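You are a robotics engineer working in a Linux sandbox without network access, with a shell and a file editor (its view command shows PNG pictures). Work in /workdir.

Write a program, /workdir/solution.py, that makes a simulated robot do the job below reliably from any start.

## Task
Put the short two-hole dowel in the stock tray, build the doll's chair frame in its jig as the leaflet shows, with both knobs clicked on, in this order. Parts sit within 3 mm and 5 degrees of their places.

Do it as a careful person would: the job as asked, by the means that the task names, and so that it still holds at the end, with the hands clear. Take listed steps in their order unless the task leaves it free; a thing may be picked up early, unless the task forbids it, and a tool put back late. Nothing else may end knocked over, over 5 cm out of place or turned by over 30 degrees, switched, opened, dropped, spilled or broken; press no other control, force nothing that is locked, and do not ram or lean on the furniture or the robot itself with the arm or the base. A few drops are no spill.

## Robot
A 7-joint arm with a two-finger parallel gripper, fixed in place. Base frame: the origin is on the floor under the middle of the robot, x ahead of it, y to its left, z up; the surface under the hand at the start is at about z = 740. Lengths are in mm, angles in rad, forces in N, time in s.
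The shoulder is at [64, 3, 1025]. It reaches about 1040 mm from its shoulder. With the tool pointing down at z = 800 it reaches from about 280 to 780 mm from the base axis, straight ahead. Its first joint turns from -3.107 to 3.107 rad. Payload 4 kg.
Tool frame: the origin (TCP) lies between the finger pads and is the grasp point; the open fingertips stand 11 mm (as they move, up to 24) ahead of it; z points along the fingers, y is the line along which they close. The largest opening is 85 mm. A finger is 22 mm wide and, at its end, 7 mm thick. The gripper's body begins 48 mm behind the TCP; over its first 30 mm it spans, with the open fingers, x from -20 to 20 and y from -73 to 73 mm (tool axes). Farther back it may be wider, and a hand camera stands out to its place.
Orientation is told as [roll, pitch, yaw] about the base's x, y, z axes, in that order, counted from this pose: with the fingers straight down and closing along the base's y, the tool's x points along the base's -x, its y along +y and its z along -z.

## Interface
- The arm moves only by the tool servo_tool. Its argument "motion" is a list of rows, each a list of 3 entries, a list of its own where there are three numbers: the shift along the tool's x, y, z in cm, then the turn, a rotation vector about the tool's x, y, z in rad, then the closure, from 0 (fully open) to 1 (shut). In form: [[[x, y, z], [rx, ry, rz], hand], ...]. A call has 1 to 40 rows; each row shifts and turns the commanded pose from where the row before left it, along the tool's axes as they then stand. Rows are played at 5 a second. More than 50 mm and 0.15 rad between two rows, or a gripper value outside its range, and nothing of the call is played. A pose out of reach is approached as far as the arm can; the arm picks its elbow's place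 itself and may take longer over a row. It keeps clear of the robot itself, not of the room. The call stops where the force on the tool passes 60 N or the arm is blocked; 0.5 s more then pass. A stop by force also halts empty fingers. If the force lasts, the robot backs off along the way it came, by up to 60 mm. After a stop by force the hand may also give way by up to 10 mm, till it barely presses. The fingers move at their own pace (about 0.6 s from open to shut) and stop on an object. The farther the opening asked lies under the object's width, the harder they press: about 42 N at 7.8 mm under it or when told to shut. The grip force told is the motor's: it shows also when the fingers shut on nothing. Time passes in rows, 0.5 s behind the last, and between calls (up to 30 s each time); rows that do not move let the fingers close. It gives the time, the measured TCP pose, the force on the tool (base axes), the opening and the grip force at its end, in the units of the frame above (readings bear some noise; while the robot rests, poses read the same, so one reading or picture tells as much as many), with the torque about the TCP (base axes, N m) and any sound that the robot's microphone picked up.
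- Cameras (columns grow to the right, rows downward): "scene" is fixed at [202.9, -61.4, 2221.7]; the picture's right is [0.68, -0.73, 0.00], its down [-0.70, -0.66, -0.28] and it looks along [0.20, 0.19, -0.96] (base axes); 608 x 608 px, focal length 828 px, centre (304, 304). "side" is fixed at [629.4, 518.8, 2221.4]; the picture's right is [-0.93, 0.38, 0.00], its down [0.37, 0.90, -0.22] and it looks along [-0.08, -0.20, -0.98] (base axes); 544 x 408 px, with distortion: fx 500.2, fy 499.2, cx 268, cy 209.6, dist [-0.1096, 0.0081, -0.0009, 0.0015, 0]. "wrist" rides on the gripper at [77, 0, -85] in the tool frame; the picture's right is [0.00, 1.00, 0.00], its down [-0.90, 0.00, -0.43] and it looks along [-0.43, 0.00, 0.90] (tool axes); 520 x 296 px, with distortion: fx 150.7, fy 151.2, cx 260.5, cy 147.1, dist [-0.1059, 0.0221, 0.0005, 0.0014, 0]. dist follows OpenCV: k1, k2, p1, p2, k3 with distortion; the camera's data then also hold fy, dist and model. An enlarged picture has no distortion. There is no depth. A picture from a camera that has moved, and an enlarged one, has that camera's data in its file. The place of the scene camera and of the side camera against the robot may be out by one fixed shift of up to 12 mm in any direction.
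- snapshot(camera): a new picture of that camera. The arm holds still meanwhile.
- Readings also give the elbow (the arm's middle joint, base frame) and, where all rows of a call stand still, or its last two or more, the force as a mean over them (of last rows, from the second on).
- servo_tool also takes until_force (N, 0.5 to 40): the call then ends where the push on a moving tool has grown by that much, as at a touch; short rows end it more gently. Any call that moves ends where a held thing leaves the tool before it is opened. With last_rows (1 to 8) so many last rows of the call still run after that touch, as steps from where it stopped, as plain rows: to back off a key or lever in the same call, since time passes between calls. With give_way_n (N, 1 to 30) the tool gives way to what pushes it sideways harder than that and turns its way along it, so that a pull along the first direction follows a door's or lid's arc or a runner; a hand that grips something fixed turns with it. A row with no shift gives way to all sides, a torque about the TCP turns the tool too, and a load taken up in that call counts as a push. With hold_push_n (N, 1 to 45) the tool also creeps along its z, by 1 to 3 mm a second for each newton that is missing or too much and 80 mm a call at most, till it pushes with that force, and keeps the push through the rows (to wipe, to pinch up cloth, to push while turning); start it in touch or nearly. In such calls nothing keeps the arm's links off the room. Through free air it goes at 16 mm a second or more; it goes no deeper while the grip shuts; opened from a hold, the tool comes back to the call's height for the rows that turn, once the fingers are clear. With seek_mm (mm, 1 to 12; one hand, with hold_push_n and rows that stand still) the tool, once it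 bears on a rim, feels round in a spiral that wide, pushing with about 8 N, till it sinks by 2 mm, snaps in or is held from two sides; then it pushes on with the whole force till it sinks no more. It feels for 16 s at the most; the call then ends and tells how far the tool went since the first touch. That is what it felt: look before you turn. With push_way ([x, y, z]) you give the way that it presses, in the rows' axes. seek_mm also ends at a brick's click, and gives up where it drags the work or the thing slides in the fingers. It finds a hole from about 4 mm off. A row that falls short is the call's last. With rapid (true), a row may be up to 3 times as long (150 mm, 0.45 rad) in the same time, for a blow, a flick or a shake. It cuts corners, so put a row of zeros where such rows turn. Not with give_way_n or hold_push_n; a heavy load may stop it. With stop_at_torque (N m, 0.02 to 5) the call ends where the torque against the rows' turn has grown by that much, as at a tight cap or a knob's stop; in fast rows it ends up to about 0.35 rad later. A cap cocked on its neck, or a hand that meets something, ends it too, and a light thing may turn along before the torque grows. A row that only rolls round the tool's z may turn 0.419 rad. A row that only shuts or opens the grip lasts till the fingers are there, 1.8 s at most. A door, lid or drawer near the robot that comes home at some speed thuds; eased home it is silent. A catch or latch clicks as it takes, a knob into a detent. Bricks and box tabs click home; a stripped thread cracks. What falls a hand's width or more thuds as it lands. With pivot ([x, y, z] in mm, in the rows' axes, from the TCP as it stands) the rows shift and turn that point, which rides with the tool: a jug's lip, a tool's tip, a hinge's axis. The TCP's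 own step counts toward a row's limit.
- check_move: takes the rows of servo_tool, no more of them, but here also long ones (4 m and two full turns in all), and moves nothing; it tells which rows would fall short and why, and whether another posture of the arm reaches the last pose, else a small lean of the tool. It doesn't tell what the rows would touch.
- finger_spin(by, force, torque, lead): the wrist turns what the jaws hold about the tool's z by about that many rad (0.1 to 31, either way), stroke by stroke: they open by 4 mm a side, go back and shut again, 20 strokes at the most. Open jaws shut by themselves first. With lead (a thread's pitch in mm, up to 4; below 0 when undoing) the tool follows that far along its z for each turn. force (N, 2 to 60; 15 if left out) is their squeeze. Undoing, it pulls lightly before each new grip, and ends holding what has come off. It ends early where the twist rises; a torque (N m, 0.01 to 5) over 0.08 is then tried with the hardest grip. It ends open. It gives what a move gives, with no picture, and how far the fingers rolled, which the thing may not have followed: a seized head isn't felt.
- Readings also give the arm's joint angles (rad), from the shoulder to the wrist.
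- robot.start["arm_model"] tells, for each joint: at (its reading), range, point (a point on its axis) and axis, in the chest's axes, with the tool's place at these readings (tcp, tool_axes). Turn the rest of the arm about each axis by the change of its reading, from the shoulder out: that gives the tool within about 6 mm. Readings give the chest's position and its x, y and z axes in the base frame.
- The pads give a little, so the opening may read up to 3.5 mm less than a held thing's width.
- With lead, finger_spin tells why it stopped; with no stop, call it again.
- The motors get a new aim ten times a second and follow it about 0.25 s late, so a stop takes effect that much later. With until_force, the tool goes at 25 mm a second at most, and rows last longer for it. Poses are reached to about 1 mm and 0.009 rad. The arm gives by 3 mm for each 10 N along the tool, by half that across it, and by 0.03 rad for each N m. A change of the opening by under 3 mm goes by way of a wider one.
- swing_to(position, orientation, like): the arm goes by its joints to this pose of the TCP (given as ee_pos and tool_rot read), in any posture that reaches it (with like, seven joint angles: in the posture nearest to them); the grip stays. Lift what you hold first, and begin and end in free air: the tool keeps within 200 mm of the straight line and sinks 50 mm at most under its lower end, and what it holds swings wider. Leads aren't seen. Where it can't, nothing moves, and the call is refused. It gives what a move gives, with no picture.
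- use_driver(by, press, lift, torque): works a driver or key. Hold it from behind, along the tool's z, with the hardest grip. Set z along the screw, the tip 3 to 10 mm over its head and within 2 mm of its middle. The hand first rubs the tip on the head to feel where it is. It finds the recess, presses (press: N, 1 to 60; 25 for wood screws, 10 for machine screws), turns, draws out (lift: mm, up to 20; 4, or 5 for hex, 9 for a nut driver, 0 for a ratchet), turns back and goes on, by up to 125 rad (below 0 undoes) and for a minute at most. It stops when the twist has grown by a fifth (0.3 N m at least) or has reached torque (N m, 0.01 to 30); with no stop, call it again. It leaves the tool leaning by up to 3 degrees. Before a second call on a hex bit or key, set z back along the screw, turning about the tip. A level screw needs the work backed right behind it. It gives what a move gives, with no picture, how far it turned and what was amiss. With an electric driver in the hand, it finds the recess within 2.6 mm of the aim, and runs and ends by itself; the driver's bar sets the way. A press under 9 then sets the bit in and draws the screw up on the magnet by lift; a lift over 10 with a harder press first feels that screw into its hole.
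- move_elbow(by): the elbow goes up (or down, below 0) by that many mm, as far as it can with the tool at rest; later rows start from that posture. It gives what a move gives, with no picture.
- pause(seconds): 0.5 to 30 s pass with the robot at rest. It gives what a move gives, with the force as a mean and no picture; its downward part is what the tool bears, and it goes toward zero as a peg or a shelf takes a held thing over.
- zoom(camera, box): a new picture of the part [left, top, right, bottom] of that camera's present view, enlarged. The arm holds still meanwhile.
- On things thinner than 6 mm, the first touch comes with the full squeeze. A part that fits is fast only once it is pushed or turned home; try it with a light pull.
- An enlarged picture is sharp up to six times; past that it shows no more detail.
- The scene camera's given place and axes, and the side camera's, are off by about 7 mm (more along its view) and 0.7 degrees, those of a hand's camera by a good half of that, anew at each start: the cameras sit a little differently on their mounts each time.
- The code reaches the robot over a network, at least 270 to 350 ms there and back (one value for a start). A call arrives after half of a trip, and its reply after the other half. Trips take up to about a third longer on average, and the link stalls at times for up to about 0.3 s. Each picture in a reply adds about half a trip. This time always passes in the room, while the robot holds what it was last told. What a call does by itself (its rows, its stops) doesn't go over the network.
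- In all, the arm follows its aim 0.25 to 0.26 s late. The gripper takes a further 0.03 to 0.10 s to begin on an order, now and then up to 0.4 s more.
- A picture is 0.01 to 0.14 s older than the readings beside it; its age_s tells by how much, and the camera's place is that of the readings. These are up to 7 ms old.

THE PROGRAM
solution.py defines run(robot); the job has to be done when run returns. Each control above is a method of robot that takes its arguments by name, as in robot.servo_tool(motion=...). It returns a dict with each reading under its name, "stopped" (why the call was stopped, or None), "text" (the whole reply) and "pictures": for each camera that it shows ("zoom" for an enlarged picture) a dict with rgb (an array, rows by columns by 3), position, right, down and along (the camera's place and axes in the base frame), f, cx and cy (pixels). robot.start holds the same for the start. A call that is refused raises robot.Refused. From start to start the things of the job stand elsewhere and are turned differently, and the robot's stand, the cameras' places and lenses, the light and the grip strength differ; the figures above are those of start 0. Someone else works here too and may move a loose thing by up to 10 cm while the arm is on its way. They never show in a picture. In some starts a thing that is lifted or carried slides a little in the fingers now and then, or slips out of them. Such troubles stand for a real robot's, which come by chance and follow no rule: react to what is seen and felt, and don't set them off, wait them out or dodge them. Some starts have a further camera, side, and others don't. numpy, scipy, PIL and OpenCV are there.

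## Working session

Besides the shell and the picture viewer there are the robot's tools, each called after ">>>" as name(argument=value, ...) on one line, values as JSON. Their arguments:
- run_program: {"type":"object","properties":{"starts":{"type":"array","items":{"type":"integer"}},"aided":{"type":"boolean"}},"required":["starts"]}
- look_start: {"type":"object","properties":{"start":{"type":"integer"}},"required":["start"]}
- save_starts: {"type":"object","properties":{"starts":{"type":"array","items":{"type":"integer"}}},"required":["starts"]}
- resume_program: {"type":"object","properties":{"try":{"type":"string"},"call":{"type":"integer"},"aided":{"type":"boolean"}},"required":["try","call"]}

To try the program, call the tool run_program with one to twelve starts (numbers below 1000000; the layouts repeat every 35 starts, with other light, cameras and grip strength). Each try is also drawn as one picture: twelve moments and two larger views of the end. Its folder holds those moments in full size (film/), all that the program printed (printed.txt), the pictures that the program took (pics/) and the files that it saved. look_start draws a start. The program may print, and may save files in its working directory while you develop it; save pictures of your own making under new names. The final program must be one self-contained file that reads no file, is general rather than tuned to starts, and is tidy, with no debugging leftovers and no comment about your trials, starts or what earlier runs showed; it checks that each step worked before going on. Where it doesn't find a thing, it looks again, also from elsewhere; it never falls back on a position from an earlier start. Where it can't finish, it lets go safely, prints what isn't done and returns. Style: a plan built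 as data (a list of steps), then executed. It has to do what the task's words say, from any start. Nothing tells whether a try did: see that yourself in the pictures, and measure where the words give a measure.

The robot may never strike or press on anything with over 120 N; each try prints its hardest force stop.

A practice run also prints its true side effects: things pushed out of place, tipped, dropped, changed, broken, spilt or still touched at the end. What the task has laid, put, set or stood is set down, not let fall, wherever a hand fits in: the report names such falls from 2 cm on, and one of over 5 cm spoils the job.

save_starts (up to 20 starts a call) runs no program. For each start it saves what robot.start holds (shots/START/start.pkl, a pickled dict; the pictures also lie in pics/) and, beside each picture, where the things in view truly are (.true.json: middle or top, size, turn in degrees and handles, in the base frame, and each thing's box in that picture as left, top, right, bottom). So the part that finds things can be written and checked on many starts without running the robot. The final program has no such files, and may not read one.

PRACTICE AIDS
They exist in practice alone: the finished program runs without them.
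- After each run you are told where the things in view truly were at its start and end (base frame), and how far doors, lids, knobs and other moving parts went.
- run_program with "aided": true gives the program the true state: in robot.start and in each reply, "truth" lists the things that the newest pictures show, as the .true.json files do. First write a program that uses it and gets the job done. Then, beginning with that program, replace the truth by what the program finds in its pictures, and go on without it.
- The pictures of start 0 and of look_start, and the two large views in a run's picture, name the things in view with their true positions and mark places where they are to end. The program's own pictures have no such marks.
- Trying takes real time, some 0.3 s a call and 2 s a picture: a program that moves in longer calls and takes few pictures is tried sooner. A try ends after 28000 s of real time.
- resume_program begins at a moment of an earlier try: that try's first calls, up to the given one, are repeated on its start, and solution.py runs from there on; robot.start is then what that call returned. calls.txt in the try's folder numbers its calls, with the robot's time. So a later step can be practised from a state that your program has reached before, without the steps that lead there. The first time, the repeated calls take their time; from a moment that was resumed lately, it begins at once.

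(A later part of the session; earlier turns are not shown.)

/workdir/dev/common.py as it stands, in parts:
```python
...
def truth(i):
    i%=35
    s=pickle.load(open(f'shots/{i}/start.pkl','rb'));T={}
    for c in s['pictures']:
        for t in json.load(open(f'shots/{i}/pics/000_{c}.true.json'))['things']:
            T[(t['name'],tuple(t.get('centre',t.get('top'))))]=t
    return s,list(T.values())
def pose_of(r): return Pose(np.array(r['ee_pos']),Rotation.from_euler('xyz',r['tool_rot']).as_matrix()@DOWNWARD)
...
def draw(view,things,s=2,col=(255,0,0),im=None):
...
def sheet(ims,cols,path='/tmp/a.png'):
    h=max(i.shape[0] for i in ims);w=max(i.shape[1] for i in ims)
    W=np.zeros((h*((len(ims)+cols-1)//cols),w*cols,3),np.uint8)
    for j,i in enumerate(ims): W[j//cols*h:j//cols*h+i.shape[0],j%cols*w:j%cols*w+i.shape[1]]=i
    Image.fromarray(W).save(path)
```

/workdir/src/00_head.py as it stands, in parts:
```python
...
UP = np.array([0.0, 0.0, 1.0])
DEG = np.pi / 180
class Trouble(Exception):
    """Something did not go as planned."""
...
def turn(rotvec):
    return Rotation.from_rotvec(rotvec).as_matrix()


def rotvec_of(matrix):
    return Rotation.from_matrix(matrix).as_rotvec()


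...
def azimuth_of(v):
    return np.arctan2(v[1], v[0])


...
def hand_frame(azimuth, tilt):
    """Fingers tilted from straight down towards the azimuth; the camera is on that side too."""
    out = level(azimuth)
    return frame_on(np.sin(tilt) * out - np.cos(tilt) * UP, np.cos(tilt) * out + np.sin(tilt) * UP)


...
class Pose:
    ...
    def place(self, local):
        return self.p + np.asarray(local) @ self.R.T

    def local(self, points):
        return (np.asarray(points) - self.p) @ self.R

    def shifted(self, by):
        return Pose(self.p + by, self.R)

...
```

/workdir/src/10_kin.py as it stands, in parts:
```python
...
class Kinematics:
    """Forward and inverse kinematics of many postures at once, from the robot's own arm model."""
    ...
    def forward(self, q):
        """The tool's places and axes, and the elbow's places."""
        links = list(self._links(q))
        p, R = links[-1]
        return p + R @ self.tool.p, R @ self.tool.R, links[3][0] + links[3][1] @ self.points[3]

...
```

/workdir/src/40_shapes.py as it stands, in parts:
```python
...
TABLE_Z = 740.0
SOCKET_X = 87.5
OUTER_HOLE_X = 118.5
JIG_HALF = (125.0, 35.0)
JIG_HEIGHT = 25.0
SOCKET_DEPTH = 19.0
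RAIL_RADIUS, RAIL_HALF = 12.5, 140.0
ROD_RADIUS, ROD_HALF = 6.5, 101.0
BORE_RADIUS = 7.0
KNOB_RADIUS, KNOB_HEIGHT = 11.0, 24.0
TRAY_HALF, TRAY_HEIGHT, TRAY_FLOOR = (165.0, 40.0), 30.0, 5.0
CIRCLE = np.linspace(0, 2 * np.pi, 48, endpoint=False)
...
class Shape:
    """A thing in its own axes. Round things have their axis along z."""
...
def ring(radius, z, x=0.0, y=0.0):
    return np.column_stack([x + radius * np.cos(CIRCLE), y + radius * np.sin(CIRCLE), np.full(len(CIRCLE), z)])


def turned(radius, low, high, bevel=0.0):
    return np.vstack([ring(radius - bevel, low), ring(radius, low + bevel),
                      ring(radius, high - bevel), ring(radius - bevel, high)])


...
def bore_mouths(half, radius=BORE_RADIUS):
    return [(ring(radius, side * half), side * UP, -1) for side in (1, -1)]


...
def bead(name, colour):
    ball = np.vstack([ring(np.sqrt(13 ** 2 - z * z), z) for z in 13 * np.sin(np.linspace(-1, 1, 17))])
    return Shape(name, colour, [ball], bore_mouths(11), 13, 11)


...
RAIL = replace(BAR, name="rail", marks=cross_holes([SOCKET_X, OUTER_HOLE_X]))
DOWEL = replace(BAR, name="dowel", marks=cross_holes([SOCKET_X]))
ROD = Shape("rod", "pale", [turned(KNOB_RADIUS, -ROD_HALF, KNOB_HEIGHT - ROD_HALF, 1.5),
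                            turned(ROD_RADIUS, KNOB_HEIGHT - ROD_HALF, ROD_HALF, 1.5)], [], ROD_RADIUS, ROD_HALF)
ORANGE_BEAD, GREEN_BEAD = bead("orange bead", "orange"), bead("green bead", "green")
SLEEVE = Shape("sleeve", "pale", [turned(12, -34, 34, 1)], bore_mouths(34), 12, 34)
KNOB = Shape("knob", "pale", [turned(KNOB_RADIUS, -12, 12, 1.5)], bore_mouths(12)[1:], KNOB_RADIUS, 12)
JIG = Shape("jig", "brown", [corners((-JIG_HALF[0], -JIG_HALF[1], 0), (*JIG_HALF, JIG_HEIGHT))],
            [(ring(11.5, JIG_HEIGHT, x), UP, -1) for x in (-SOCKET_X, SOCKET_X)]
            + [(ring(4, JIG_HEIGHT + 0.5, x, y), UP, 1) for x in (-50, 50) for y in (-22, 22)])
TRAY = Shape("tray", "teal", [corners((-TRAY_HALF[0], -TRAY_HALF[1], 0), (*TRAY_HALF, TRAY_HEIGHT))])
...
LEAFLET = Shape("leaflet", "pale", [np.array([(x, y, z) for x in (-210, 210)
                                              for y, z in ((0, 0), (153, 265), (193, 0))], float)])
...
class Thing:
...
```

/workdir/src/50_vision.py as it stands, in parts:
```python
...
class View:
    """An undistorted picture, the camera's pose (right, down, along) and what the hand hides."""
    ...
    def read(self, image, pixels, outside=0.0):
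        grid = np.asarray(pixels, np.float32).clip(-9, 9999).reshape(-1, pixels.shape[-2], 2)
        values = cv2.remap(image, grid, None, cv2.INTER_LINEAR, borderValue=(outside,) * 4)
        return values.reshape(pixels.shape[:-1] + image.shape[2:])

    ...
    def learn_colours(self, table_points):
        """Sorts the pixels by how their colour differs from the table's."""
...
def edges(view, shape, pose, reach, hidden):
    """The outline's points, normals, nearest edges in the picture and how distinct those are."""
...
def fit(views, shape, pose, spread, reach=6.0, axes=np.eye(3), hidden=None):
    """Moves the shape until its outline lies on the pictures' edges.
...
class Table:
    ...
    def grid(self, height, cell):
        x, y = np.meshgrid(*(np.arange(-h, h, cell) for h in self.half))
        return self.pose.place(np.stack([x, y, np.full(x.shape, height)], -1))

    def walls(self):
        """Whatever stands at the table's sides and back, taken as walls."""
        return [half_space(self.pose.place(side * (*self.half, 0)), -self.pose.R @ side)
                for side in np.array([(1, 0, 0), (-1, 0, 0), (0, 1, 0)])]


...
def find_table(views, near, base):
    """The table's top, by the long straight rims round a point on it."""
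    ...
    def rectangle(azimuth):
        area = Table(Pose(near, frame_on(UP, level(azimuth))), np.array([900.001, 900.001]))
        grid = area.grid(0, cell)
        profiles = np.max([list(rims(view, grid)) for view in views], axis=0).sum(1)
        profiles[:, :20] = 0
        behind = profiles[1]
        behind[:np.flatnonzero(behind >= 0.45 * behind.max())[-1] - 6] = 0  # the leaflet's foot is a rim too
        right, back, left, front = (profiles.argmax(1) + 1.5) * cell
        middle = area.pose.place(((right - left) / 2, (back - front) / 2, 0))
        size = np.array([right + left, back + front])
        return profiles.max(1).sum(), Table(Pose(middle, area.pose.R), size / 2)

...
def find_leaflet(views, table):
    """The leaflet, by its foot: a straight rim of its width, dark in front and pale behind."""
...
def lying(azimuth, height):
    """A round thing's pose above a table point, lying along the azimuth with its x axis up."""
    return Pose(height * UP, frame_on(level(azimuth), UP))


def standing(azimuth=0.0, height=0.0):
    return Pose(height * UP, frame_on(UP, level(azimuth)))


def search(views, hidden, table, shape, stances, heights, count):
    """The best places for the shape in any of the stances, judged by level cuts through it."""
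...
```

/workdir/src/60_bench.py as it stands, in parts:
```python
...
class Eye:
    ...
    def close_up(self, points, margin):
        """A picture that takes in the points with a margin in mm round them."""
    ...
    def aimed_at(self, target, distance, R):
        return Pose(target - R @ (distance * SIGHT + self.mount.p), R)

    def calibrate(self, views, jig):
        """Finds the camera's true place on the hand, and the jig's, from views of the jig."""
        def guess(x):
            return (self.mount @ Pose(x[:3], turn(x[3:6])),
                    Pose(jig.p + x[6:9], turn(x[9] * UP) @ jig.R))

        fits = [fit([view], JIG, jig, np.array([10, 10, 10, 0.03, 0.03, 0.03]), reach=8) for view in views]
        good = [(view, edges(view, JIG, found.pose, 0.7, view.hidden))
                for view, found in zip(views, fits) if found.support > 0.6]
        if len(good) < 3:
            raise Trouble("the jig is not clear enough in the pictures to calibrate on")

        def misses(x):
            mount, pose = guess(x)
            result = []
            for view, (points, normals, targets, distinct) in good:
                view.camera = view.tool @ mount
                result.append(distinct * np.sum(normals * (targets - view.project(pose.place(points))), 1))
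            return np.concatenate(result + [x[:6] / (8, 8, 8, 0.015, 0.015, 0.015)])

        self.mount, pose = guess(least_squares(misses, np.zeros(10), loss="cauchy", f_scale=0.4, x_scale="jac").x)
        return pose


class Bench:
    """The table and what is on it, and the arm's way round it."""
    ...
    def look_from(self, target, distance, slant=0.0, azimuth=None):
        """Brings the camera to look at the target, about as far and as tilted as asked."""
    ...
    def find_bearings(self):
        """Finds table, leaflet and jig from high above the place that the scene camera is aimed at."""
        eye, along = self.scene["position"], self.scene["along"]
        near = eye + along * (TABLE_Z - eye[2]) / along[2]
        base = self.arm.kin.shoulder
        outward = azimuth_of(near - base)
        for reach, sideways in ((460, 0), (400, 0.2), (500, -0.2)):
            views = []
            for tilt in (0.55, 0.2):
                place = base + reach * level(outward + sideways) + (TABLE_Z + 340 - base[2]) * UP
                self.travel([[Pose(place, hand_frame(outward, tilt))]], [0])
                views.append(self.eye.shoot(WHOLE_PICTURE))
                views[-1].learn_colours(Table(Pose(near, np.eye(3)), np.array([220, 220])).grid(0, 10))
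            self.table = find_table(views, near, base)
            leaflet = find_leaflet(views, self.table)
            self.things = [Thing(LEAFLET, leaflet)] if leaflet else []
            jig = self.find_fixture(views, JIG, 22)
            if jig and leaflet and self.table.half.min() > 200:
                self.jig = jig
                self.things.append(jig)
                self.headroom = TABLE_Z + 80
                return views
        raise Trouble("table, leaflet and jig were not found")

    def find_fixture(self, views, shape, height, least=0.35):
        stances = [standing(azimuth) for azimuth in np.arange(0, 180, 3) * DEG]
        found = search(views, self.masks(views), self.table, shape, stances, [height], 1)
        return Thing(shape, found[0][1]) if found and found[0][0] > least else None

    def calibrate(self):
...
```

View /tmp/a.png

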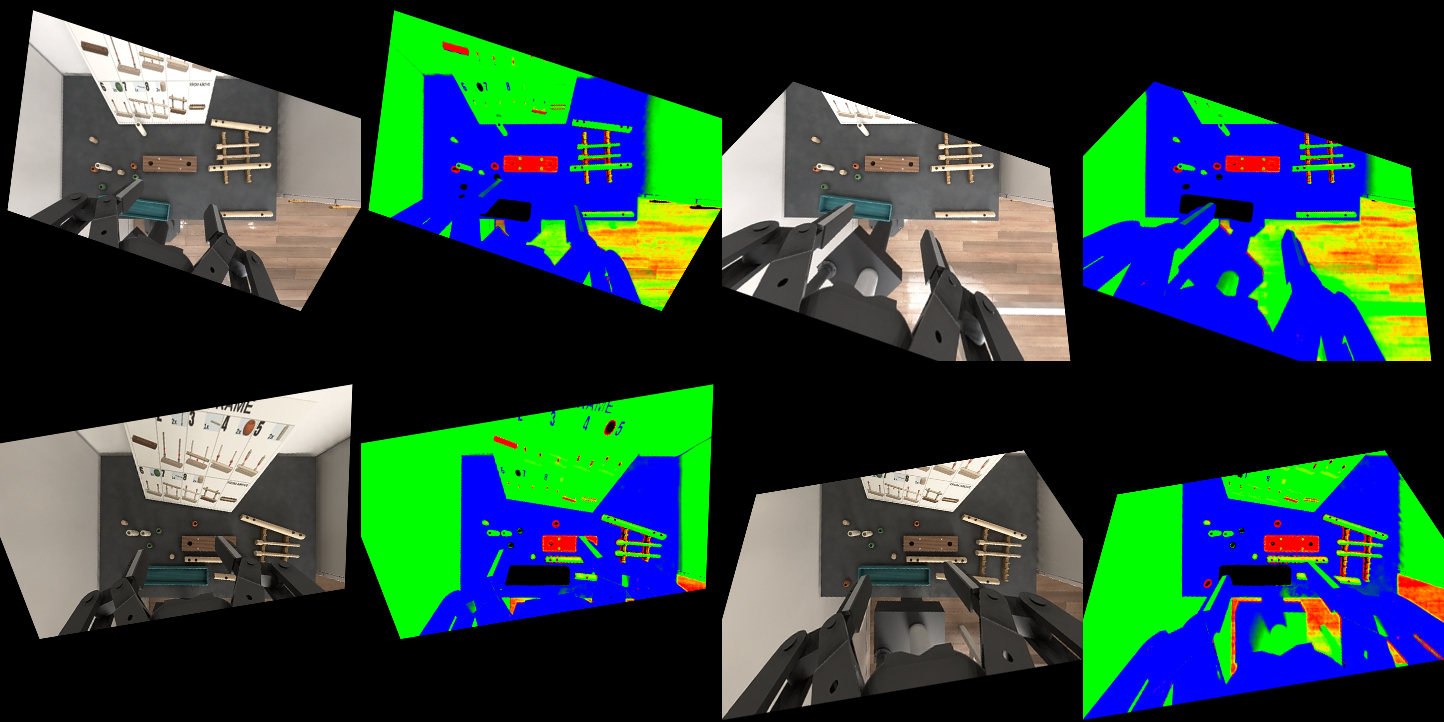

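View /tmp/b.png

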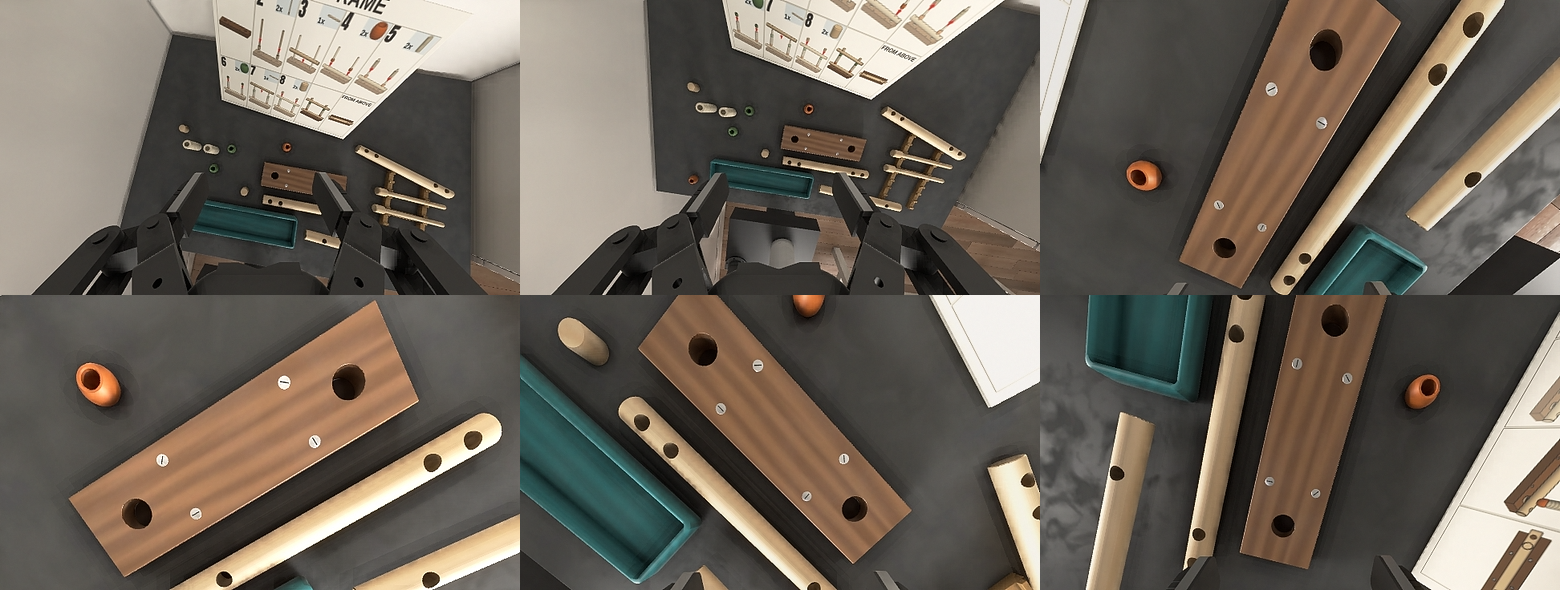

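```bash
cd /workdir && python - <<'E'
import re
s=open('src/40_shapes.py').read()
s=s.replace('''SOCKET_X = 87.5
OUTER_HOLE_X = 118.5
JIG_HALF = (125.0, 35.0)
JIG_HEIGHT = 25.0
SOCKET_DEPTH = 19.0
RAIL_RADIUS, RAIL_HALF = 12.5, 140.0
ROD_RADIUS, ROD_HALF = 6.5, 101.0
BORE_RADIUS = 7.0
KNOB_RADIUS, KNOB_HEIGHT = 11.0, 24.0
''','''TABLE_DEPTH = (660.0, 740.0)
SOCKET_X = 88.0
OUTER_HOLE_X = 119.0
JIG_HALF, JIG_HEIGHT = (124.8, 35.0), 26.0
SOCKET_FLOOR = 6.0
RAIL_RADIUS, RAIL_HALF = 12.5, 140.0
ROD_RADIUS, ROD_HALF, ROD_FOOT = 6.0, 101.0, 26.0
BORE_RADIUS = 6.6
KNOB_RADIUS = 11.0
''')
s=s.replace('''    ball = np.vstack([ring(np.sqrt(13 ** 2 - z * z), z) for z in 13 * np.sin(np.linspace(-1, 1, 17))])
    return Shape(name, colour, [ball], bore_mouths(11), 13, 11)''','''    barrel = np.vstack([ring(13 - 3.9 * z * z, 11 * z) for z in np.linspace(-1, 1, 11)])
    return Shape(name, colour, [barrel], bore_mouths(11), 13, 11)''')
s=s.replace('''ROD = Shape("rod", "pale", [turned(KNOB_RADIUS, -ROD_HALF, KNOB_HEIGHT - ROD_HALF, 1.5),
                            turned(ROD_RADIUS, KNOB_HEIGHT - ROD_HALF, ROD_HALF, 1.5)], [], ROD_RADIUS, ROD_HALF)''','''ROD = Shape("rod", "pale", [turned(KNOB_RADIUS, -ROD_HALF, ROD_FOOT - ROD_HALF, 1.5),
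                            turned(ROD_RADIUS, ROD_FOOT - ROD_HALF, ROD_HALF, 1.5)], [], ROD_RADIUS, ROD_HALF)''')
s=s.replace('[turned(12, -34, 34, 1)], bore_mouths(34)','[turned(12, -34, 34, 0.5)], bore_mouths(34, 6.8)')
s=s.replace('[turned(KNOB_RADIUS, -12, 12, 1.5)]','[turned(KNOB_RADIUS, -12, 12, 0.8)]')
s=s.replace('ring(11.5, JIG_HEIGHT, x)','ring(11.25, JIG_HEIGHT, x)').replace('ring(4, JIG_HEIGHT + 0.5, x, y)','ring(4.2, JIG_HEIGHT, x, y)')
open('src/40_shapes.py','w').write(s)
s=open('src/50_vision.py').read()
s=s.replace('''        profiles[:, :20] = 0
        behind = profiles[1]
        behind[:np.flatnonzero(behind >= 0.45 * behind.max())[-1] - 6] = 0  # the leaflet's foot is a rim too
        right, back, left, front = (profiles.argmax(1) + 1.5) * cell
''','''        profiles[:, :12] = 0
        runs = (np.arange(profiles.shape[1]) + 1.5) * cell
        depths = runs[:, None] + runs
        pairs = (np.sqrt(profiles[1][:, None] + 3) * np.sqrt(profiles[3] + 3)
                 * (depths > TABLE_DEPTH[0]) * (depths < TABLE_DEPTH[1]))
        back, front = runs[list(np.unravel_index(pairs.argmax(), pairs.shape))]
        right, left = runs[profiles[::2].argmax(1)]
''').replace("return profiles.max(1).sum(), Table(","return profiles[::2].max(1).sum() + 2 * pairs.max(), Table(")
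s=s.replace('''    def walls(self):''','''    def around(self, point, half):
        return Table(Pose(np.append(point[:2], self.pose.p[2]), self.pose.R), np.array([half, half], float))

    def walls(self):''')
open('src/50_vision.py','w').write(s)
s=open('src/60_bench.py').read()
s=s.replace('''    def calibrate(self, views, jig):
        """Finds the camera's true place on the hand, and the jig's, from views of the jig."""
        def guess(x):
            return (self.mount @ Pose(x[:3], turn(x[3:6])),
                    Pose(jig.p + x[6:9], turn(x[9] * UP) @ jig.R))

        fits = [fit([view], JIG, jig, np.array([10, 10, 10, 0.03, 0.03, 0.03]), reach=8) for view in views]
        good = [(view, edges(view, JIG, found.pose, 0.7, view.hidden))
                for view, found in zip(views, fits) if found.support > 0.6]
        if len(good) < 3:
            raise Trouble("the jig is not clear enough in the pictures to calibrate on")

''','''    def calibrate(self, sightings):
        """Finds the camera's true place on the hand, and the jig's, from where each view shows the jig."""
        jig = standing(azimuth_of(sightings[0][1].R[:, 0])).shifted(sightings[0][1].p)
        good = [(view, edges(view, JIG, pose, 0.7, view.hidden)) for view, pose in sightings]

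        def guess(x):
            return (self.mount @ Pose(x[:3], turn(x[3:6])),
                    Pose(jig.p + x[6:9], turn(x[9] * UP) @ jig.R))

''')
s=s.replace('''        views = []
        for heading, slant in ((-45, 0), (-20, 45), (55, 45), (110, 15)):
            self.look_from(self.jig.pose.place(JIG_HEIGHT * UP), 200, slant * DEG, outward + heading * DEG)
            views.append(self.eye.close_up(self.jig.pose.place(JIG.hulls[0]), 8))
        self.jig.pose = self.eye.calibrate(views, self.jig.pose)
        self.table.pose.p[2] = self.jig.pose.p[2]
''','''        sightings = []
        for heading, slant in ((-45, 0), (-20, 45), (55, 45), (110, 15), (20, 15), (-70, 30), (80, 0)):
            self.look_from(self.jig.pose.place(JIG_HEIGHT * UP), 200, slant * DEG, outward + heading * DEG)
            view = self.eye.close_up(self.jig.pose.place(JIG.hulls[0]), 15)
            found = self.sight_jig(view)
            sightings += [(view, found.pose)] if found.support > 0.6 else []
            if len(sightings) == 4:
                self.jig.pose = self.eye.calibrate(sightings)
                self.table.pose.p[2] = self.jig.pose.p[2]
                return
        raise Trouble("the jig is not clear enough in the pictures to calibrate the camera on")

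    def sight_jig(self, view):
        view.learn_colours(self.table.grid(0, 8))
        stances = [standing(azimuth_of(self.jig.pose.R[:, 0]) + change * DEG) for change in range(-4, 5, 2)]
        found = search([view], [view.hidden], self.table.around(self.jig.pose.p, 170), JIG, stances, [24], 2)
        spread = np.array([10, 10, 10, 0.02, 0.02, 0.03])
        return max((fit([view], JIG, pose, spread, reach) for pose in [self.jig.pose] + [p for _, p in found]
                    for reach in (4, 8)), key=lambda option: option.support)
''')
open('src/60_bench.py','w').write(s)
E
cat > /tmp/t.py <<'E'
exec(open('/workdir/dev/common.py').read())
class Fake:
    def __init__(s,st): s.start=st
for f in ('009_start0','009_start20'):
    st,REC,_=pickle.load(open(f'runs/{f}/rec.pkl','rb'))
    b=Bench(Fake(st));m0=b.eye.mount
    V=[View(z,pose_of(r)@m0,pose_of(r),r['grip_width']) for r,z in REC[:6]]
    sc=st['pictures']['scene'];eye,along=sc['position'],sc['along'];near=eye+along*(740-eye[2])/along[2]
    for v in V[:2]: v.learn_colours(Table(Pose(near, np.eye(3)), np.array([220, 220])).grid(0, 10))
    t0=time.time()
    b.table=T=find_table(V[:2],near,np.array([64,3,1025.]));print(T.pose.p,T.half*2,azimuth_of(T.pose.R[:,0])/DEG,time.time()-t0)
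    L=find_leaflet(V[:2],T);print(L.p,azimuth_of(L.R[:,0])/DEG);b.things=[Thing(LEAFLET,L)]
    b.jig=b.find_fixture(V[:2],JIG,22);print(b.jig.pose.p,azimuth_of(b.jig.pose.R[:,0])/DEG,time.time()-t0)
    S=[(v,b.sight_jig(v)) for v in V[2:]];print([round(f.support,2) for v,f in S],time.time()-t0)
    J=b.eye.calibrate([(v,f.pose) for v,f in S]);print(J.p,azimuth_of(J.R[:,0])/DEG,b.eye.mount.p-m0.p,rotvec_of(m0.R.T@b.eye.mount.R)/DEG,time.time()-t0)
E
python /tmp/t.py
```

```text
[585.7  375.38 740.  ] [1080.  705.] -45.26029723578906 2.6739418506622314
[636.82 499.25 740.  ] -43.260297235789054
[534.2  324.35 740.  ] 135.0 3.8101208209991455
[np.float64(1.0), np.float64(1.0), np.float64(1.0), np.float64(1.0)] 4.779810905456543
[529.99 318.5  738.4 ] 135.10413832293492 [-3.06 -0.77  7.58] [-0.15  0.23 -0.31] 4.917284965515137
[587.06 -57.24 740.  ] [1080.  705.] -89.65163594125197 3.2918765544891357
[685.95  43.36 740.  ] -97.65163594125197
[490.58 -61.83 740.  ] 90.0 4.983938694000244
[np.float64(1.0), np.float64(1.0), np.float64(1.0), np.float64(1.0)] 6.104395866394043
[499.51 -49.92 741.27] 91.20568168324878 [-4.7   0.95  6.01] [ 0.27  0.25 -0.73] 6.207280874252319
```

```bash
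cd /workdir && cat >> /tmp/t.py <<'E'
    for v in V: v.camera=v.tool@b.eye.mount
    for v in V[2:]:
        g=fit([v],JIG,J,np.array([10,10,10,.0001,.0001,.03]),2); print('   ',v.tool.R.T@(g.pose.p-J.p),(rotvec_of(g.pose.R@J.R.T)/DEG),(np.arccos(-v.tool.R[2,2])/DEG).round(),v.f)
    for t in truth(int(f.split('start')[1]))[1]:
        if 'bead' in t['name'] or 'knob'==t['name'][-4:]:
            g=fit(V[2:],ORANGE_BEAD if 'bead' in t['name'] else KNOB,standing().shifted(t['centre']),np.array([5,5,5,0,0,0]),4)
            if g.count>100: print(t['name'],t['centre'],g.pose.p,g.support,g.count)
zs=set()
for i in range(35):
    zs|={t['foot_top_z'][0] for t in truth(i)[1] if 'bead' in t['name']}
print(zs)
E
python /tmp/t.py
```

```text
[585.7  375.38 740.  ] [1080.  705.] -45.26029723578906 3.783905029296875
[636.82 499.25 740.  ] -43.260297235789054
[534.2  324.35 740.  ] 135.0 4.992779016494751
[np.float64(1.0), np.float64(1.0), np.float64(1.0), np.float64(1.0)] 6.504016637802124
[529.99 318.5  738.4 ] 135.10413832293492 [-3.06 -0.77  7.58] [-0.15  0.23 -0.31] 6.767824411392212
    [-0.02 -0.   -0.18] [0.   0.   0.03] 0.0 215.5
    [0.02 0.02 0.11] [-0.  0. -0.] 15.0 250.2
    [-0.   -0.05 -0.03] [-0.   -0.   -0.03] 15.0 211.9
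    [-0.    0.04  0.03] [0.   0.   0.01] 15.0 200.1
[587.06 -57.24 740.  ] [1080.  705.] -89.65163594125197 3.508211851119995
[685.95  43.36 740.  ] -97.65163594125197
[490.58 -61.83 740.  ] 90.0 5.055308818817139
[np.float64(1.0), np.float64(1.0), np.float64(1.0), np.float64(1.0)] 6.532179594039917
[499.51 -49.92 741.27] 91.20568168324878 [-4.7   0.95  6.01] [ 0.27  0.25 -0.73] 6.675240755081177
    [0.06 0.06 0.06] [-0.   -0.   -0.05] 0.0 215.7
    [-0.03 -0.14  0.12] [-0.   -0.    0.01] 15.0 251.2
    [-0.07  0.13 -0.23] [-0.   -0.    0.07] 15.0 212.0
    [ 0.01 -0.05 -0.13] [ 0.    0.   -0.05] 15.0 200.2
frame bead [594.0, 14.0, 751.0] [592.22  16.1  751.65] 0.9891304347826086 184
{740.0}
```

```bash
cd /workdir && cat > /tmp/t2.py <<'E'
exec(open('/workdir/dev/common.py').read())
st,REC,_=pickle.load(open(f'runs/009_start20/rec.pkl','rb'))
for t in st['truth']: print(t['name'],t.get('centre',t.get('top')),t['yaw'])
print()
for t in truth(20)[1]: print(t['name'],t.get('centre',t.get('top')),t['yaw'])
print(st['chest position'],st['chest axes'],st['ee_pos'],truth(20)[0]['ee_pos'])
k=Kinematics(st)
for r,z in REC:
    p,R,_=k.forward(np.array([r['joint angles']]));P=pose_of(r);print(p[0]-P.p,rotvec_of(R[0]@P.R.T)/DEG,r['chest position'])
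print(st['truth'][0])
E
python /tmp/t2.py; ls runs/009_start20; cat runs/009_start20/calls.txt | head -20 | cut -c1-200
```

```text
short two-hole dowel [340.0, -215.0, 763.0] 86.0
stock tray inside [349.0, 118.0, 745.0] 90.0
knobbed rod [451.0, -369.0, 758.0] -6.0
four-hole rail [423.0, -79.0, 753.0] -91.0
frame bead [594.0, 14.0, 751.0] 6.0
frame bead [558.0, 185.0, 751.0] 150.0
corded sleeve [545.0, 238.0, 774.0] -49.0
knobbed rod [502.0, -373.0, 758.0] -6.0
four-hole rail [581.0, -338.0, 762.0] -109.0
frame bead [305.0, 344.0, 751.0] 123.0
frame bead [489.0, 228.0, 751.0] -6.0
corded sleeve [547.0, 297.0, 774.0] -159.0
end knob [437.0, 121.0, 752.0] 171.0
end knob [596.0, 349.0, 752.0] 97.0
chair frame leaflet [778.0, 30.0, 873.0] -99.0
long dowel rest [448.0, -366.0, 748.0] -94.0

short two-hole dowel [340.0, -215.0, 763.0] 86.0
stock tray inside [349.0, 118.0, 745.0] 90.0
knobbed rod [451.0, -369.0, 758.0] -6.0
four-hole rail [423.0, -79.0, 753.0] -91.0
frame bead [594.0, 14.0, 751.0] 6.0
frame bead [558.0, 185.0, 751.0] 150.0
corded sleeve [545.0, 238.0, 774.0] -49.0
knobbed rod [502.0, -373.0, 758.0] -6.0
four-hole rail [581.0, -338.0, 762.0] -109.0
frame bead [305.0, 344.0, 751.0] 123.0
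frame bead [489.0, 228.0, 751.0] -6.0
corded sleeve [547.0, 297.0, 774.0] -159.0
end knob [437.0, 121.0, 752.0] 171.0
end knob [596.0, 349.0, 752.0] 97.0
chair frame leaflet [778.0, 30.0, 873.0] -99.0
long dowel rest [448.0, -366.0, 748.0] -94.0
[-0.1, -0.1, 1024.8] [[1.0, 0.0, 0.0], [0.0, 1.0, 0.0], [0.0, 0.0, 1.0]] [528.0, -128.2, 994.9] [528.0, -128.2, 994.9]
[-0.37  0.09  0.09] [-0.04  0.02  0.06] [-0.1, -0.1, 1024.8]
[-0.23 -0.07  0.3 ] [-0.09  0.01 -0.03] [-0.1, -0.1, 1024.8]
[ 0.34 -0.2   0.2 ] [-0.03  0.02 -0.03] [-0.1, -0.1, 1024.8]
[-0.64  0.2   0.1 ] [-0.04  0.08 -0.02] [-0.1, -0.1, 1024.8]
[-0.63 -0.03 -0.38] [ 0.01  0.06 -0.01] [-0.1, -0.1, 1024.8]
[-0.14 -0.8   0.03] [ 0.02  0.02 -0.13] [-0.1, -0.1, 1024.8]
{'name': 'short two-hole dowel', 'centre': [340.0, -215.0, 763.0], 'size': [280.0, 25.0, 25.0], 'yaw': 86.0, 'tilt': 2, 'foot_top_z': [746.0, 780.0]}
calls.txt
film
film.png
pics
printed.txt
rec.pkl
solution.py
1 8.3 s swing_to
2 8.7 s zoom
3 11.4 s swing_to
4 11.7 s zoom
5 21.9 s swing_to
6 23.2 s servo_tool
7 23.6 s zoom
8 26.3 s swing_to
9 27.6 s servo_tool
10 28.0 s zoom
11 36.9 s swing_to
12 38.2 s swing_to
13 39.5 s servo_tool
14 39.8 s zoom
15 43.4 s swing_to
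16 44.7 s servo_tool
17 45.0 s zoom
```

```bash
cd /workdir && cat >> /tmp/t.py <<'E'
for v in V[2:]:
    for sh,P in ((ORANGE_BEAD,standing().shifted([594,14,751])),(KNOB,standing().shifted([437,121,752])),(RAIL,lying(-91*DEG,0).shifted([423,-79,752.5]))):
        g=fit([v],sh,P,np.array([5,5,.01,0,0.2*(sh is RAIL),0.02*(sh is RAIL)]),4)
        if g.count>20: print(sh.name,g.pose.p,round(g.support,2),g.count)
sheet([draw(v,[Thing(JIG,J),Thing(ORANGE_BEAD,standing().shifted([594,14,751])),Thing(KNOB,standing().shifted([437,121,752])),Thing(RAIL,lying(-91*DEG,0).shifted([423,-79,752.5]))],s=2) for v in V[3:5]],2)
E
python /tmp/t.py | tail -9
```

```text
{740.0}
orange bead [592.35  16.13 751.  ] 1.0 49
rail [422.54 -81.45 752.5 ] 0.91 297
orange bead [592.39  16.28 751.  ] 0.95 64
rail [423.4  -81.89 752.5 ] 0.81 267
knob [432.87 119.6  752.  ] 0.92 50
rail [423.27 -79.49 752.5 ] 0.96 228
orange bead [592.48  16.41 751.  ] 1.0 51
rail [422.36 -79.76 752.5 ] 0.95 223
```

View /tmp/a.png

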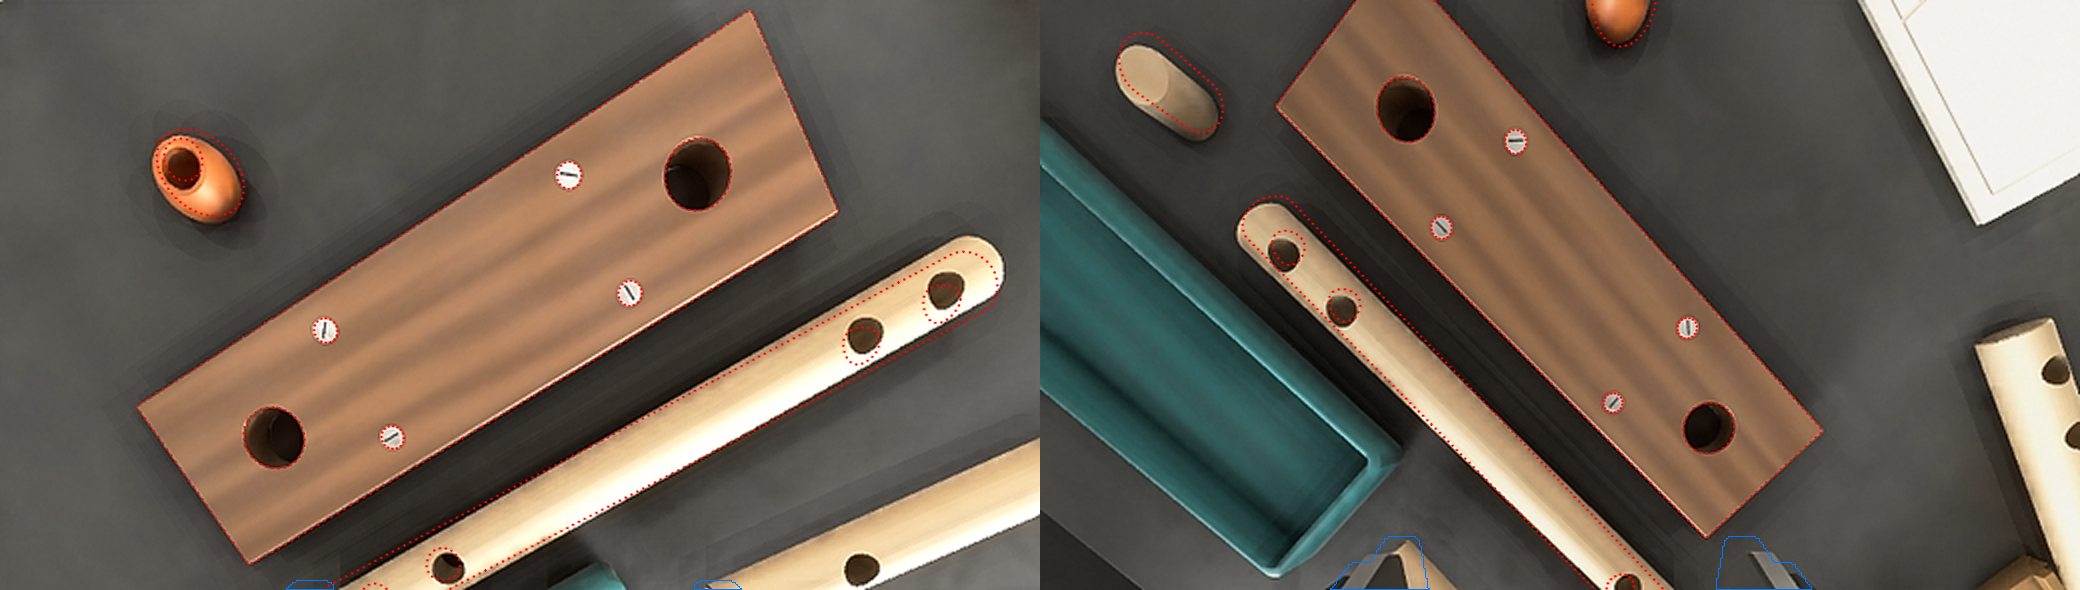

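```bash
cd /workdir && cat > /tmp/t3.py <<'E'
exec(open('/workdir/dev/common.py').read())
st=truth(0)[0]
class Fake:
    def __init__(s,st): s.start=st
b=Bench(Fake(st));M=b.eye.mount
pts=np.array([(x,y,0) for x in(-120,-88,-50,50,88,120) for y in(-30,30)],float)
def analyse(S):
    J=[];W=[]
    H=np.zeros((10,10))
    for (h,t,d,side) in S:
        R=hand_frame(h*DEG,t*DEG);T=b.eye.aimed_at(side*R[:,1],d,R)
        def f(x):
            m=M@Pose(x[:3],turn(x[3:6]));T2=Pose(T.p+x[10:13],turn(x[13:16])@T.R)
            L=(T2@m).local(x[6:9]+pts@turn(x[9]*UP).T);return (250*L[:,:2]/L[:,2:]).ravel()
        Jx=np.array([(f(e*1e-5)-f(-e*1e-5))/2e-5 for e in np.eye(16)]).T
        C=0.08**2*np.eye(len(Jx))+Jx[:,10:]@np.diag([.1**2]*3+[(0.03*DEG)**2]*3)@Jx[:,10:].T
        H+=Jx[:,:10].T@np.linalg.solve(C,Jx[:,:10])
    H+=np.diag(np.array([8,8,8,.015,.015,.015,99,99,99,1.])**-2)
    C=np.linalg.inv(H)
    c=M.local([0,0,12.]);G=np.array([((M@Pose(e[:3]*1e-5,turn(e[3:6]*1e-5))).place(c)-M.place(c))/1e-5 for e in np.eye(10)]).T
    s=np.sqrt(np.diag(C));print('hand',np.sqrt(np.diag(G@C@G.T)),'rot',s[3:6]/DEG,'jig',s[6:9],round(s[9]/DEG,2))
analyse([(-45,0,200,0),(-20,15,200,0),(55,15,200,0),(110,15,200,0)])
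analyse([(-45,0,200,0),(-20,45,250,0),(55,45,250,0),(110,15,200,0)])
analyse([(-45,0,200,80),(-40,45,250,-100),(55,45,250,100),(110,0,200,-80)])
analyse([(-60,0,200,90),(-60,0,200,-90),(-50,45,250,0),(55,45,250,0),(110,0,200,0)])
analyse([(-60,0,200,90),(-50,45,250,-80),(55,45,250,80),(110,0,200,-90),(0,0,380,250),(0,0,380,-250)])
analyse([(-60,0,200,0),(-50,45,250,0),(55,45,250,0),(110,0,200,0),(0,0,380,250),(0,0,380,-250)])
analyse([(-60,0,180,0),(-60,55,250,0),(60,55,250,0),(110,0,180,0),(0,0,380,250),(0,0,380,-250),(0,0,380,0),(0,30,450,0)])
analyse([(-60,0,180,60),(-60,55,250,0),(60,55,250,0),(110,0,180,-60),(0,0,380,250),(0,0,380,-250),(0,0,380,0),(0,30,450,0),(20,0,180,0),(0,50,250,0)])
E
python /tmp/t3.py
```

```text
hand [0.14 0.32 0.62] rot [0.03 0.06 0.23] jig [0.07 0.08 0.63] 0.23
hand [0.1  0.16 0.17] rot [0.03 0.03 0.08] jig [0.07 0.07 0.18] 0.08
hand [0.09 0.08 0.15] rot [0.03 0.02 0.03] jig [0.07 0.06 0.16] 0.03
hand [0.08 0.08 0.14] rot [0.03 0.02 0.04] jig [0.06 0.06 0.14] 0.04
hand [0.08 0.07 0.14] rot [0.02 0.02 0.02] jig [0.06 0.06 0.15] 0.03
hand [0.09 0.08 0.14] rot [0.02 0.02 0.03] jig [0.06 0.06 0.14] 0.03
hand [0.08 0.07 0.11] rot [0.02 0.02 0.03] jig [0.06 0.06 0.11] 0.03
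hand [0.06 0.06 0.09] rot [0.01 0.01 0.02] jig [0.05 0.05 0.09] 0.03
```

```bash
cd /workdir && python - <<'E'
s=open('src/60_bench.py').read()
s=s.replace('''        self.mount, pose = guess(least_squares(misses, np.zeros(10), loss="cauchy", f_scale=0.4, x_scale="jac").x)
''','''        rough = least_squares(misses, np.zeros(10), x_scale="jac").x
        self.mount, pose = guess(least_squares(misses, rough, loss="soft_l1", f_scale=0.3, x_scale="jac").x)
''')
open('src/60_bench.py','w').write(s)
E
python /tmp/t.py | grep -v float64
```

```text
[585.7  375.38 740.  ] [1080.  705.] -45.26029723578906 2.534224510192871
[636.82 499.25 740.  ] -43.260297235789054
[534.2  324.35 740.  ] 135.0 3.6655306816101074
[530.   318.49 738.42] 135.11555221398413 [-3.07 -0.77  7.56] [-0.14  0.24 -0.32] 4.7246928215026855
    [-0.02  0.   -0.18] [0.   0.   0.03] 0.0 215.5
    [0.01 0.02 0.1 ] [-0.  0. -0.] 15.0 250.2
    [-0.   -0.05 -0.03] [-0.   -0.   -0.03] 15.0 211.9
    [0.   0.04 0.03] [0.   0.   0.01] 15.0 200.1
[587.06 -57.24 740.  ] [1080.  705.] -89.65163594125197 3.1617746353149414
[685.95  43.36 740.  ] -97.65163594125197
[490.58 -61.83 740.  ] 90.0 4.670267581939697
[499.52 -49.93 741.26] 91.14376434420976 [-4.7   0.93  6.02] [ 0.27  0.24 -0.67] 6.270855665206909
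    [0.06 0.07 0.06] [-0.   -0.   -0.05] 0.0 215.7
    [-0.03 -0.14  0.12] [-0.   -0.    0.01] 15.0 251.2
    [-0.07  0.14 -0.23] [-0.   -0.    0.07] 15.0 212.0
    [ 0.01 -0.05 -0.12] [ 0.    0.   -0.05] 15.0 200.2
frame bead [594.0, 14.0, 751.0] [592.29  15.98 751.63] 0.9891304347826086 184
{740.0}
orange bead [592.41  16.01 751.  ] 1.0 49
rail [422.5  -81.39 752.5 ] 0.9 297
orange bead [592.46  16.17 751.  ] 0.94 64
rail [423.37 -81.81 752.5 ] 0.83 267
knob [433.06 119.68 752.  ] 0.94 50
rail [423.25 -79.42 752.5 ] 0.97 228
orange bead [592.55  16.31 751.  ] 1.0 51
rail [422.34 -79.7  752.5 ] 0.95 223
```

```bash
cd /workdir && cat > /tmp/t4.py <<'E'
exec(open('/workdir/dev/common.py').read())
class Fake:
    def __init__(s,st): s.start=st
for f,J0,ids in (('009_start0',standing(135*DEG).shifted([530,318.5,739]),[2,3,4,5,8,9,28,29]),('009_start20',standing(90*DEG).shifted([499.5,-50,740]),[0,1,2,3,4,5])):
    st,REC,_=pickle.load(open(f'runs/{f}/rec.pkl','rb'))
    b=Bench(Fake(st));m0=b.eye.mount.shifted(np.array([-3,0,7.]))
    print({k:v for k,v in REC[3][1].items() if k!='rgb'},{k:v for k,v in st['pictures']['wrist'].items() if k!='rgb'})
    V=[View(REC[i][1],pose_of(REC[i][0])@m0,pose_of(REC[i][0]),85) for i in ids]
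    F=[fit([v],JIG,J0,np.array([10,10,10,.02,.02,.03]),5) for v in V];print([round(x.support,2) for x in F])
    E=[edges(v,JIG,g.pose,.7,v.hidden) for v,g in zip(V,F)]
    for mode in ('none','aspect','f','pp','k','all','pose'):
        def res(x,det=False):
            m=m0@Pose(x[:3],turn(x[3:6]));P=Pose(J0.p+x[6:9],turn(x[9]*UP)@J0.R);r=[]
            for j,(v,(pts,nor,tg,di)) in enumerate(zip(V,E)):
                T=v.tool
                if mode=='pose': T=Pose(T.p+x[16+6*j:19+6*j],turn(x[19+6*j:22+6*j])@T.R)
                L=(T@m).local(P.place(pts));u=L[:,:2]/L[:,2:]
                if mode in('k','all'): u=u*(1+x[14]*(u**2).sum(1,keepdims=True))
                if mode in('aspect','all'): u=u*(1,1+x[10])
                if mode in('f','all'): u=u*(1+x[11])
                u=u*v.f+v.centre
                if mode in('pp','all'): u=u+x[12:14]
                r.append(di*np.sum(nor*(tg-u),1))
            if det: return [round(float(np.median(abs(a))),2) for a in r]
            return np.concatenate(r+[1e-3*x[:16],x[16:]/np.tile([.1,.1,.1,.0006,.0006,.0006],len(V))*.5])
        s=least_squares(res,np.zeros(16+6*len(V)),loss='soft_l1',f_scale=.3,x_scale='jac');x=s.x
        print(mode,round(s.cost,1),x[:3],x[3:6]/DEG,x[6:9],round(x[9]/DEG,2),(x[10:15]*[100,100,1,1,100]),res(x,True))
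E
python /tmp/t4.py
```

```text
{'position': array([501.7, 314.7, 961.8]), 'right': array([ 0.26, -0.97,  0.  ]), 'down': array([-0.95, -0.26,  0.18]), 'along': array([-0.18, -0.05, -0.98]), 'f': 250.2, 'cx': 258.6, 'cy': 253.5, 'age_s': 0.108} {'position': array([ 383.1,   -5.1, 1142.9]), 'right': array([-0.,  1.,  0.]), 'down': array([0.9 , 0.  , 0.43]), 'along': array([ 0.43,  0.  , -0.9 ]), 'f': 150.7, 'cx': 260.5, 'cy': 147.1, 'fy': 151.2, 'dist': array([-0.11,  0.02,  0.  ,  0.  ,  0.  ]), 'model': 'radial', 'age_s': 0.118}
[np.float64(1.0), np.float64(1.0), np.float64(1.0), np.float64(1.0), np.float64(1.0), np.float64(1.0), np.float64(1.0), np.float64(1.0)]
none 55.8 [-0.39  0.11 -1.06] [-0.16  0.14 -0.26] [ 0.12 -0.1   0.96] 0.04 [0. 0. 0. 0. 0.] [0.13, 0.19, 0.12, 0.19, 0.13, 0.2, 0.2, 0.32]
aspect 55.8 [-0.39  0.1  -1.06] [-0.16  0.14 -0.26] [ 0.12 -0.1   0.96] 0.04 [-0.01  0.    0.    0.    0.  ] [0.14, 0.19, 0.12, 0.19, 0.13, 0.2, 0.2, 0.31]
f 55.6 [-0.44  0.04 -0.81] [-0.18  0.15 -0.26] [ 0.13 -0.1   0.93] 0.04 [-0.   -0.15  0.    0.    0.  ] [0.13, 0.19, 0.11, 0.19, 0.15, 0.19, 0.21, 0.33]
pp 54.6 [-0.48  0.14 -1.01] [-0.14  0.2  -0.26] [ 0.11 -0.11  0.94] 0.05 [-0.    0.    0.18 -0.06  0.  ] [0.14, 0.17, 0.13, 0.18, 0.14, 0.21, 0.21, 0.31]
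k 55.4 [-0.38  0.01 -1.02] [-0.19  0.14 -0.26] [ 0.12 -0.1   0.97] 0.04 [ 0.    0.    0.    0.   -0.09] [0.14, 0.18, 0.12, 0.18, 0.12, 0.16, 0.22, 0.32]
all 53.3 [-0.56 -0.17 -0.47] [-0.24  0.22 -0.24] [ 0.13 -0.11  0.91] 0.04 [-0.01 -0.3   0.19  0.01 -0.14] [0.14, 0.17, 0.13, 0.16, 0.14, 0.19, 0.21, 0.35]
pose 42.5 [-0.55  0.35 -0.82] [-0.1  0.2 -0.3] [ 0.14 -0.18  0.84] 0.1 [ 0.  0.  0. -0.  0.] [0.1, 0.1, 0.08, 0.12, 0.11, 0.14, 0.22, 0.23]
{'position': array([464.4, -43. , 962.7]), 'right': array([-0.5 , -0.87,  0.  ]), 'down': array([-0.85,  0.49,  0.18]), 'along': array([-0.16,  0.09, -0.98]), 'f': 251.2, 'cx': 258.4, 'cy': 253.1, 'age_s': 0.035} {'position': array([ 451.1, -127.6, 1079.3]), 'right': array([-0.,  1.,  0.]), 'down': array([0.9 , 0.  , 0.43]), 'along': array([ 0.43,  0.  , -0.9 ]), 'f': 150.7, 'cx': 260.5, 'cy': 147.1, 'fy': 151.2, 'dist': array([-0.11,  0.02,  0.  ,  0.  ,  0.  ]), 'model': 'radial', 'age_s': 0.045}
[np.float64(1.0), np.float64(1.0), np.float64(1.0), np.float64(1.0), np.float64(1.0), np.float64(1.0)]
none 36.9 [0.35 2.03 0.17] [ 0.3  -0.04  0.54] [ 0.23 -0.07  1.01] -0.09 [0. 0. 0. 0. 0.] [0.18, 0.17, 0.16, 0.23, 0.13, 0.14]
aspect 35.7 [0.41 2.1  0.25] [ 0.3  -0.05  0.51] [ 0.23 -0.07  1.05] -0.05 [-0.16  0.    0.    0.    0.  ] [0.21, 0.17, 0.15, 0.22, 0.12, 0.13]
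f 36.8 [ 0.35  1.93 -0.17] [ 0.27 -0.03  0.51] [ 0.23 -0.07  0.96] -0.06 [0.   0.21 0.   0.   0.  ] [0.2, 0.17, 0.16, 0.22, 0.13, 0.14]
pp 35.2 [ 1.09  1.69 -0.06] [0.3  0.07 0.1 ] [ 0.14 -0.08  1.28] 0.35 [ 0.   -0.    0.66 -0.46  0.  ] [0.21, 0.17, 0.15, 0.22, 0.13, 0.14]
k 36.3 [0.43 1.78 0.35] [ 0.24 -0.04  0.48] [ 0.21 -0.04  0.95] -0.04 [ 0.    0.    0.    0.   -0.16] [0.2, 0.16, 0.16, 0.22, 0.13, 0.13]
all 33.6 [0.9  1.49 0.34] [0.12 0.07 0.21] [ 0.14 -0.06  1.04] 0.25 [-0.12 -0.04  0.61  0.02 -0.27] [0.21, 0.15, 0.13, 0.2, 0.11, 0.14]
pose 28.4 [ 0.78  1.64 -0.09] [ 0.19 -0.11  0.39] [ 0.22 -0.14  1.09] 0.02 [ 0. -0.  0. -0. -0.] [0.17, 0.16, 0.11, 0.14, 0.08, 0.11]
```

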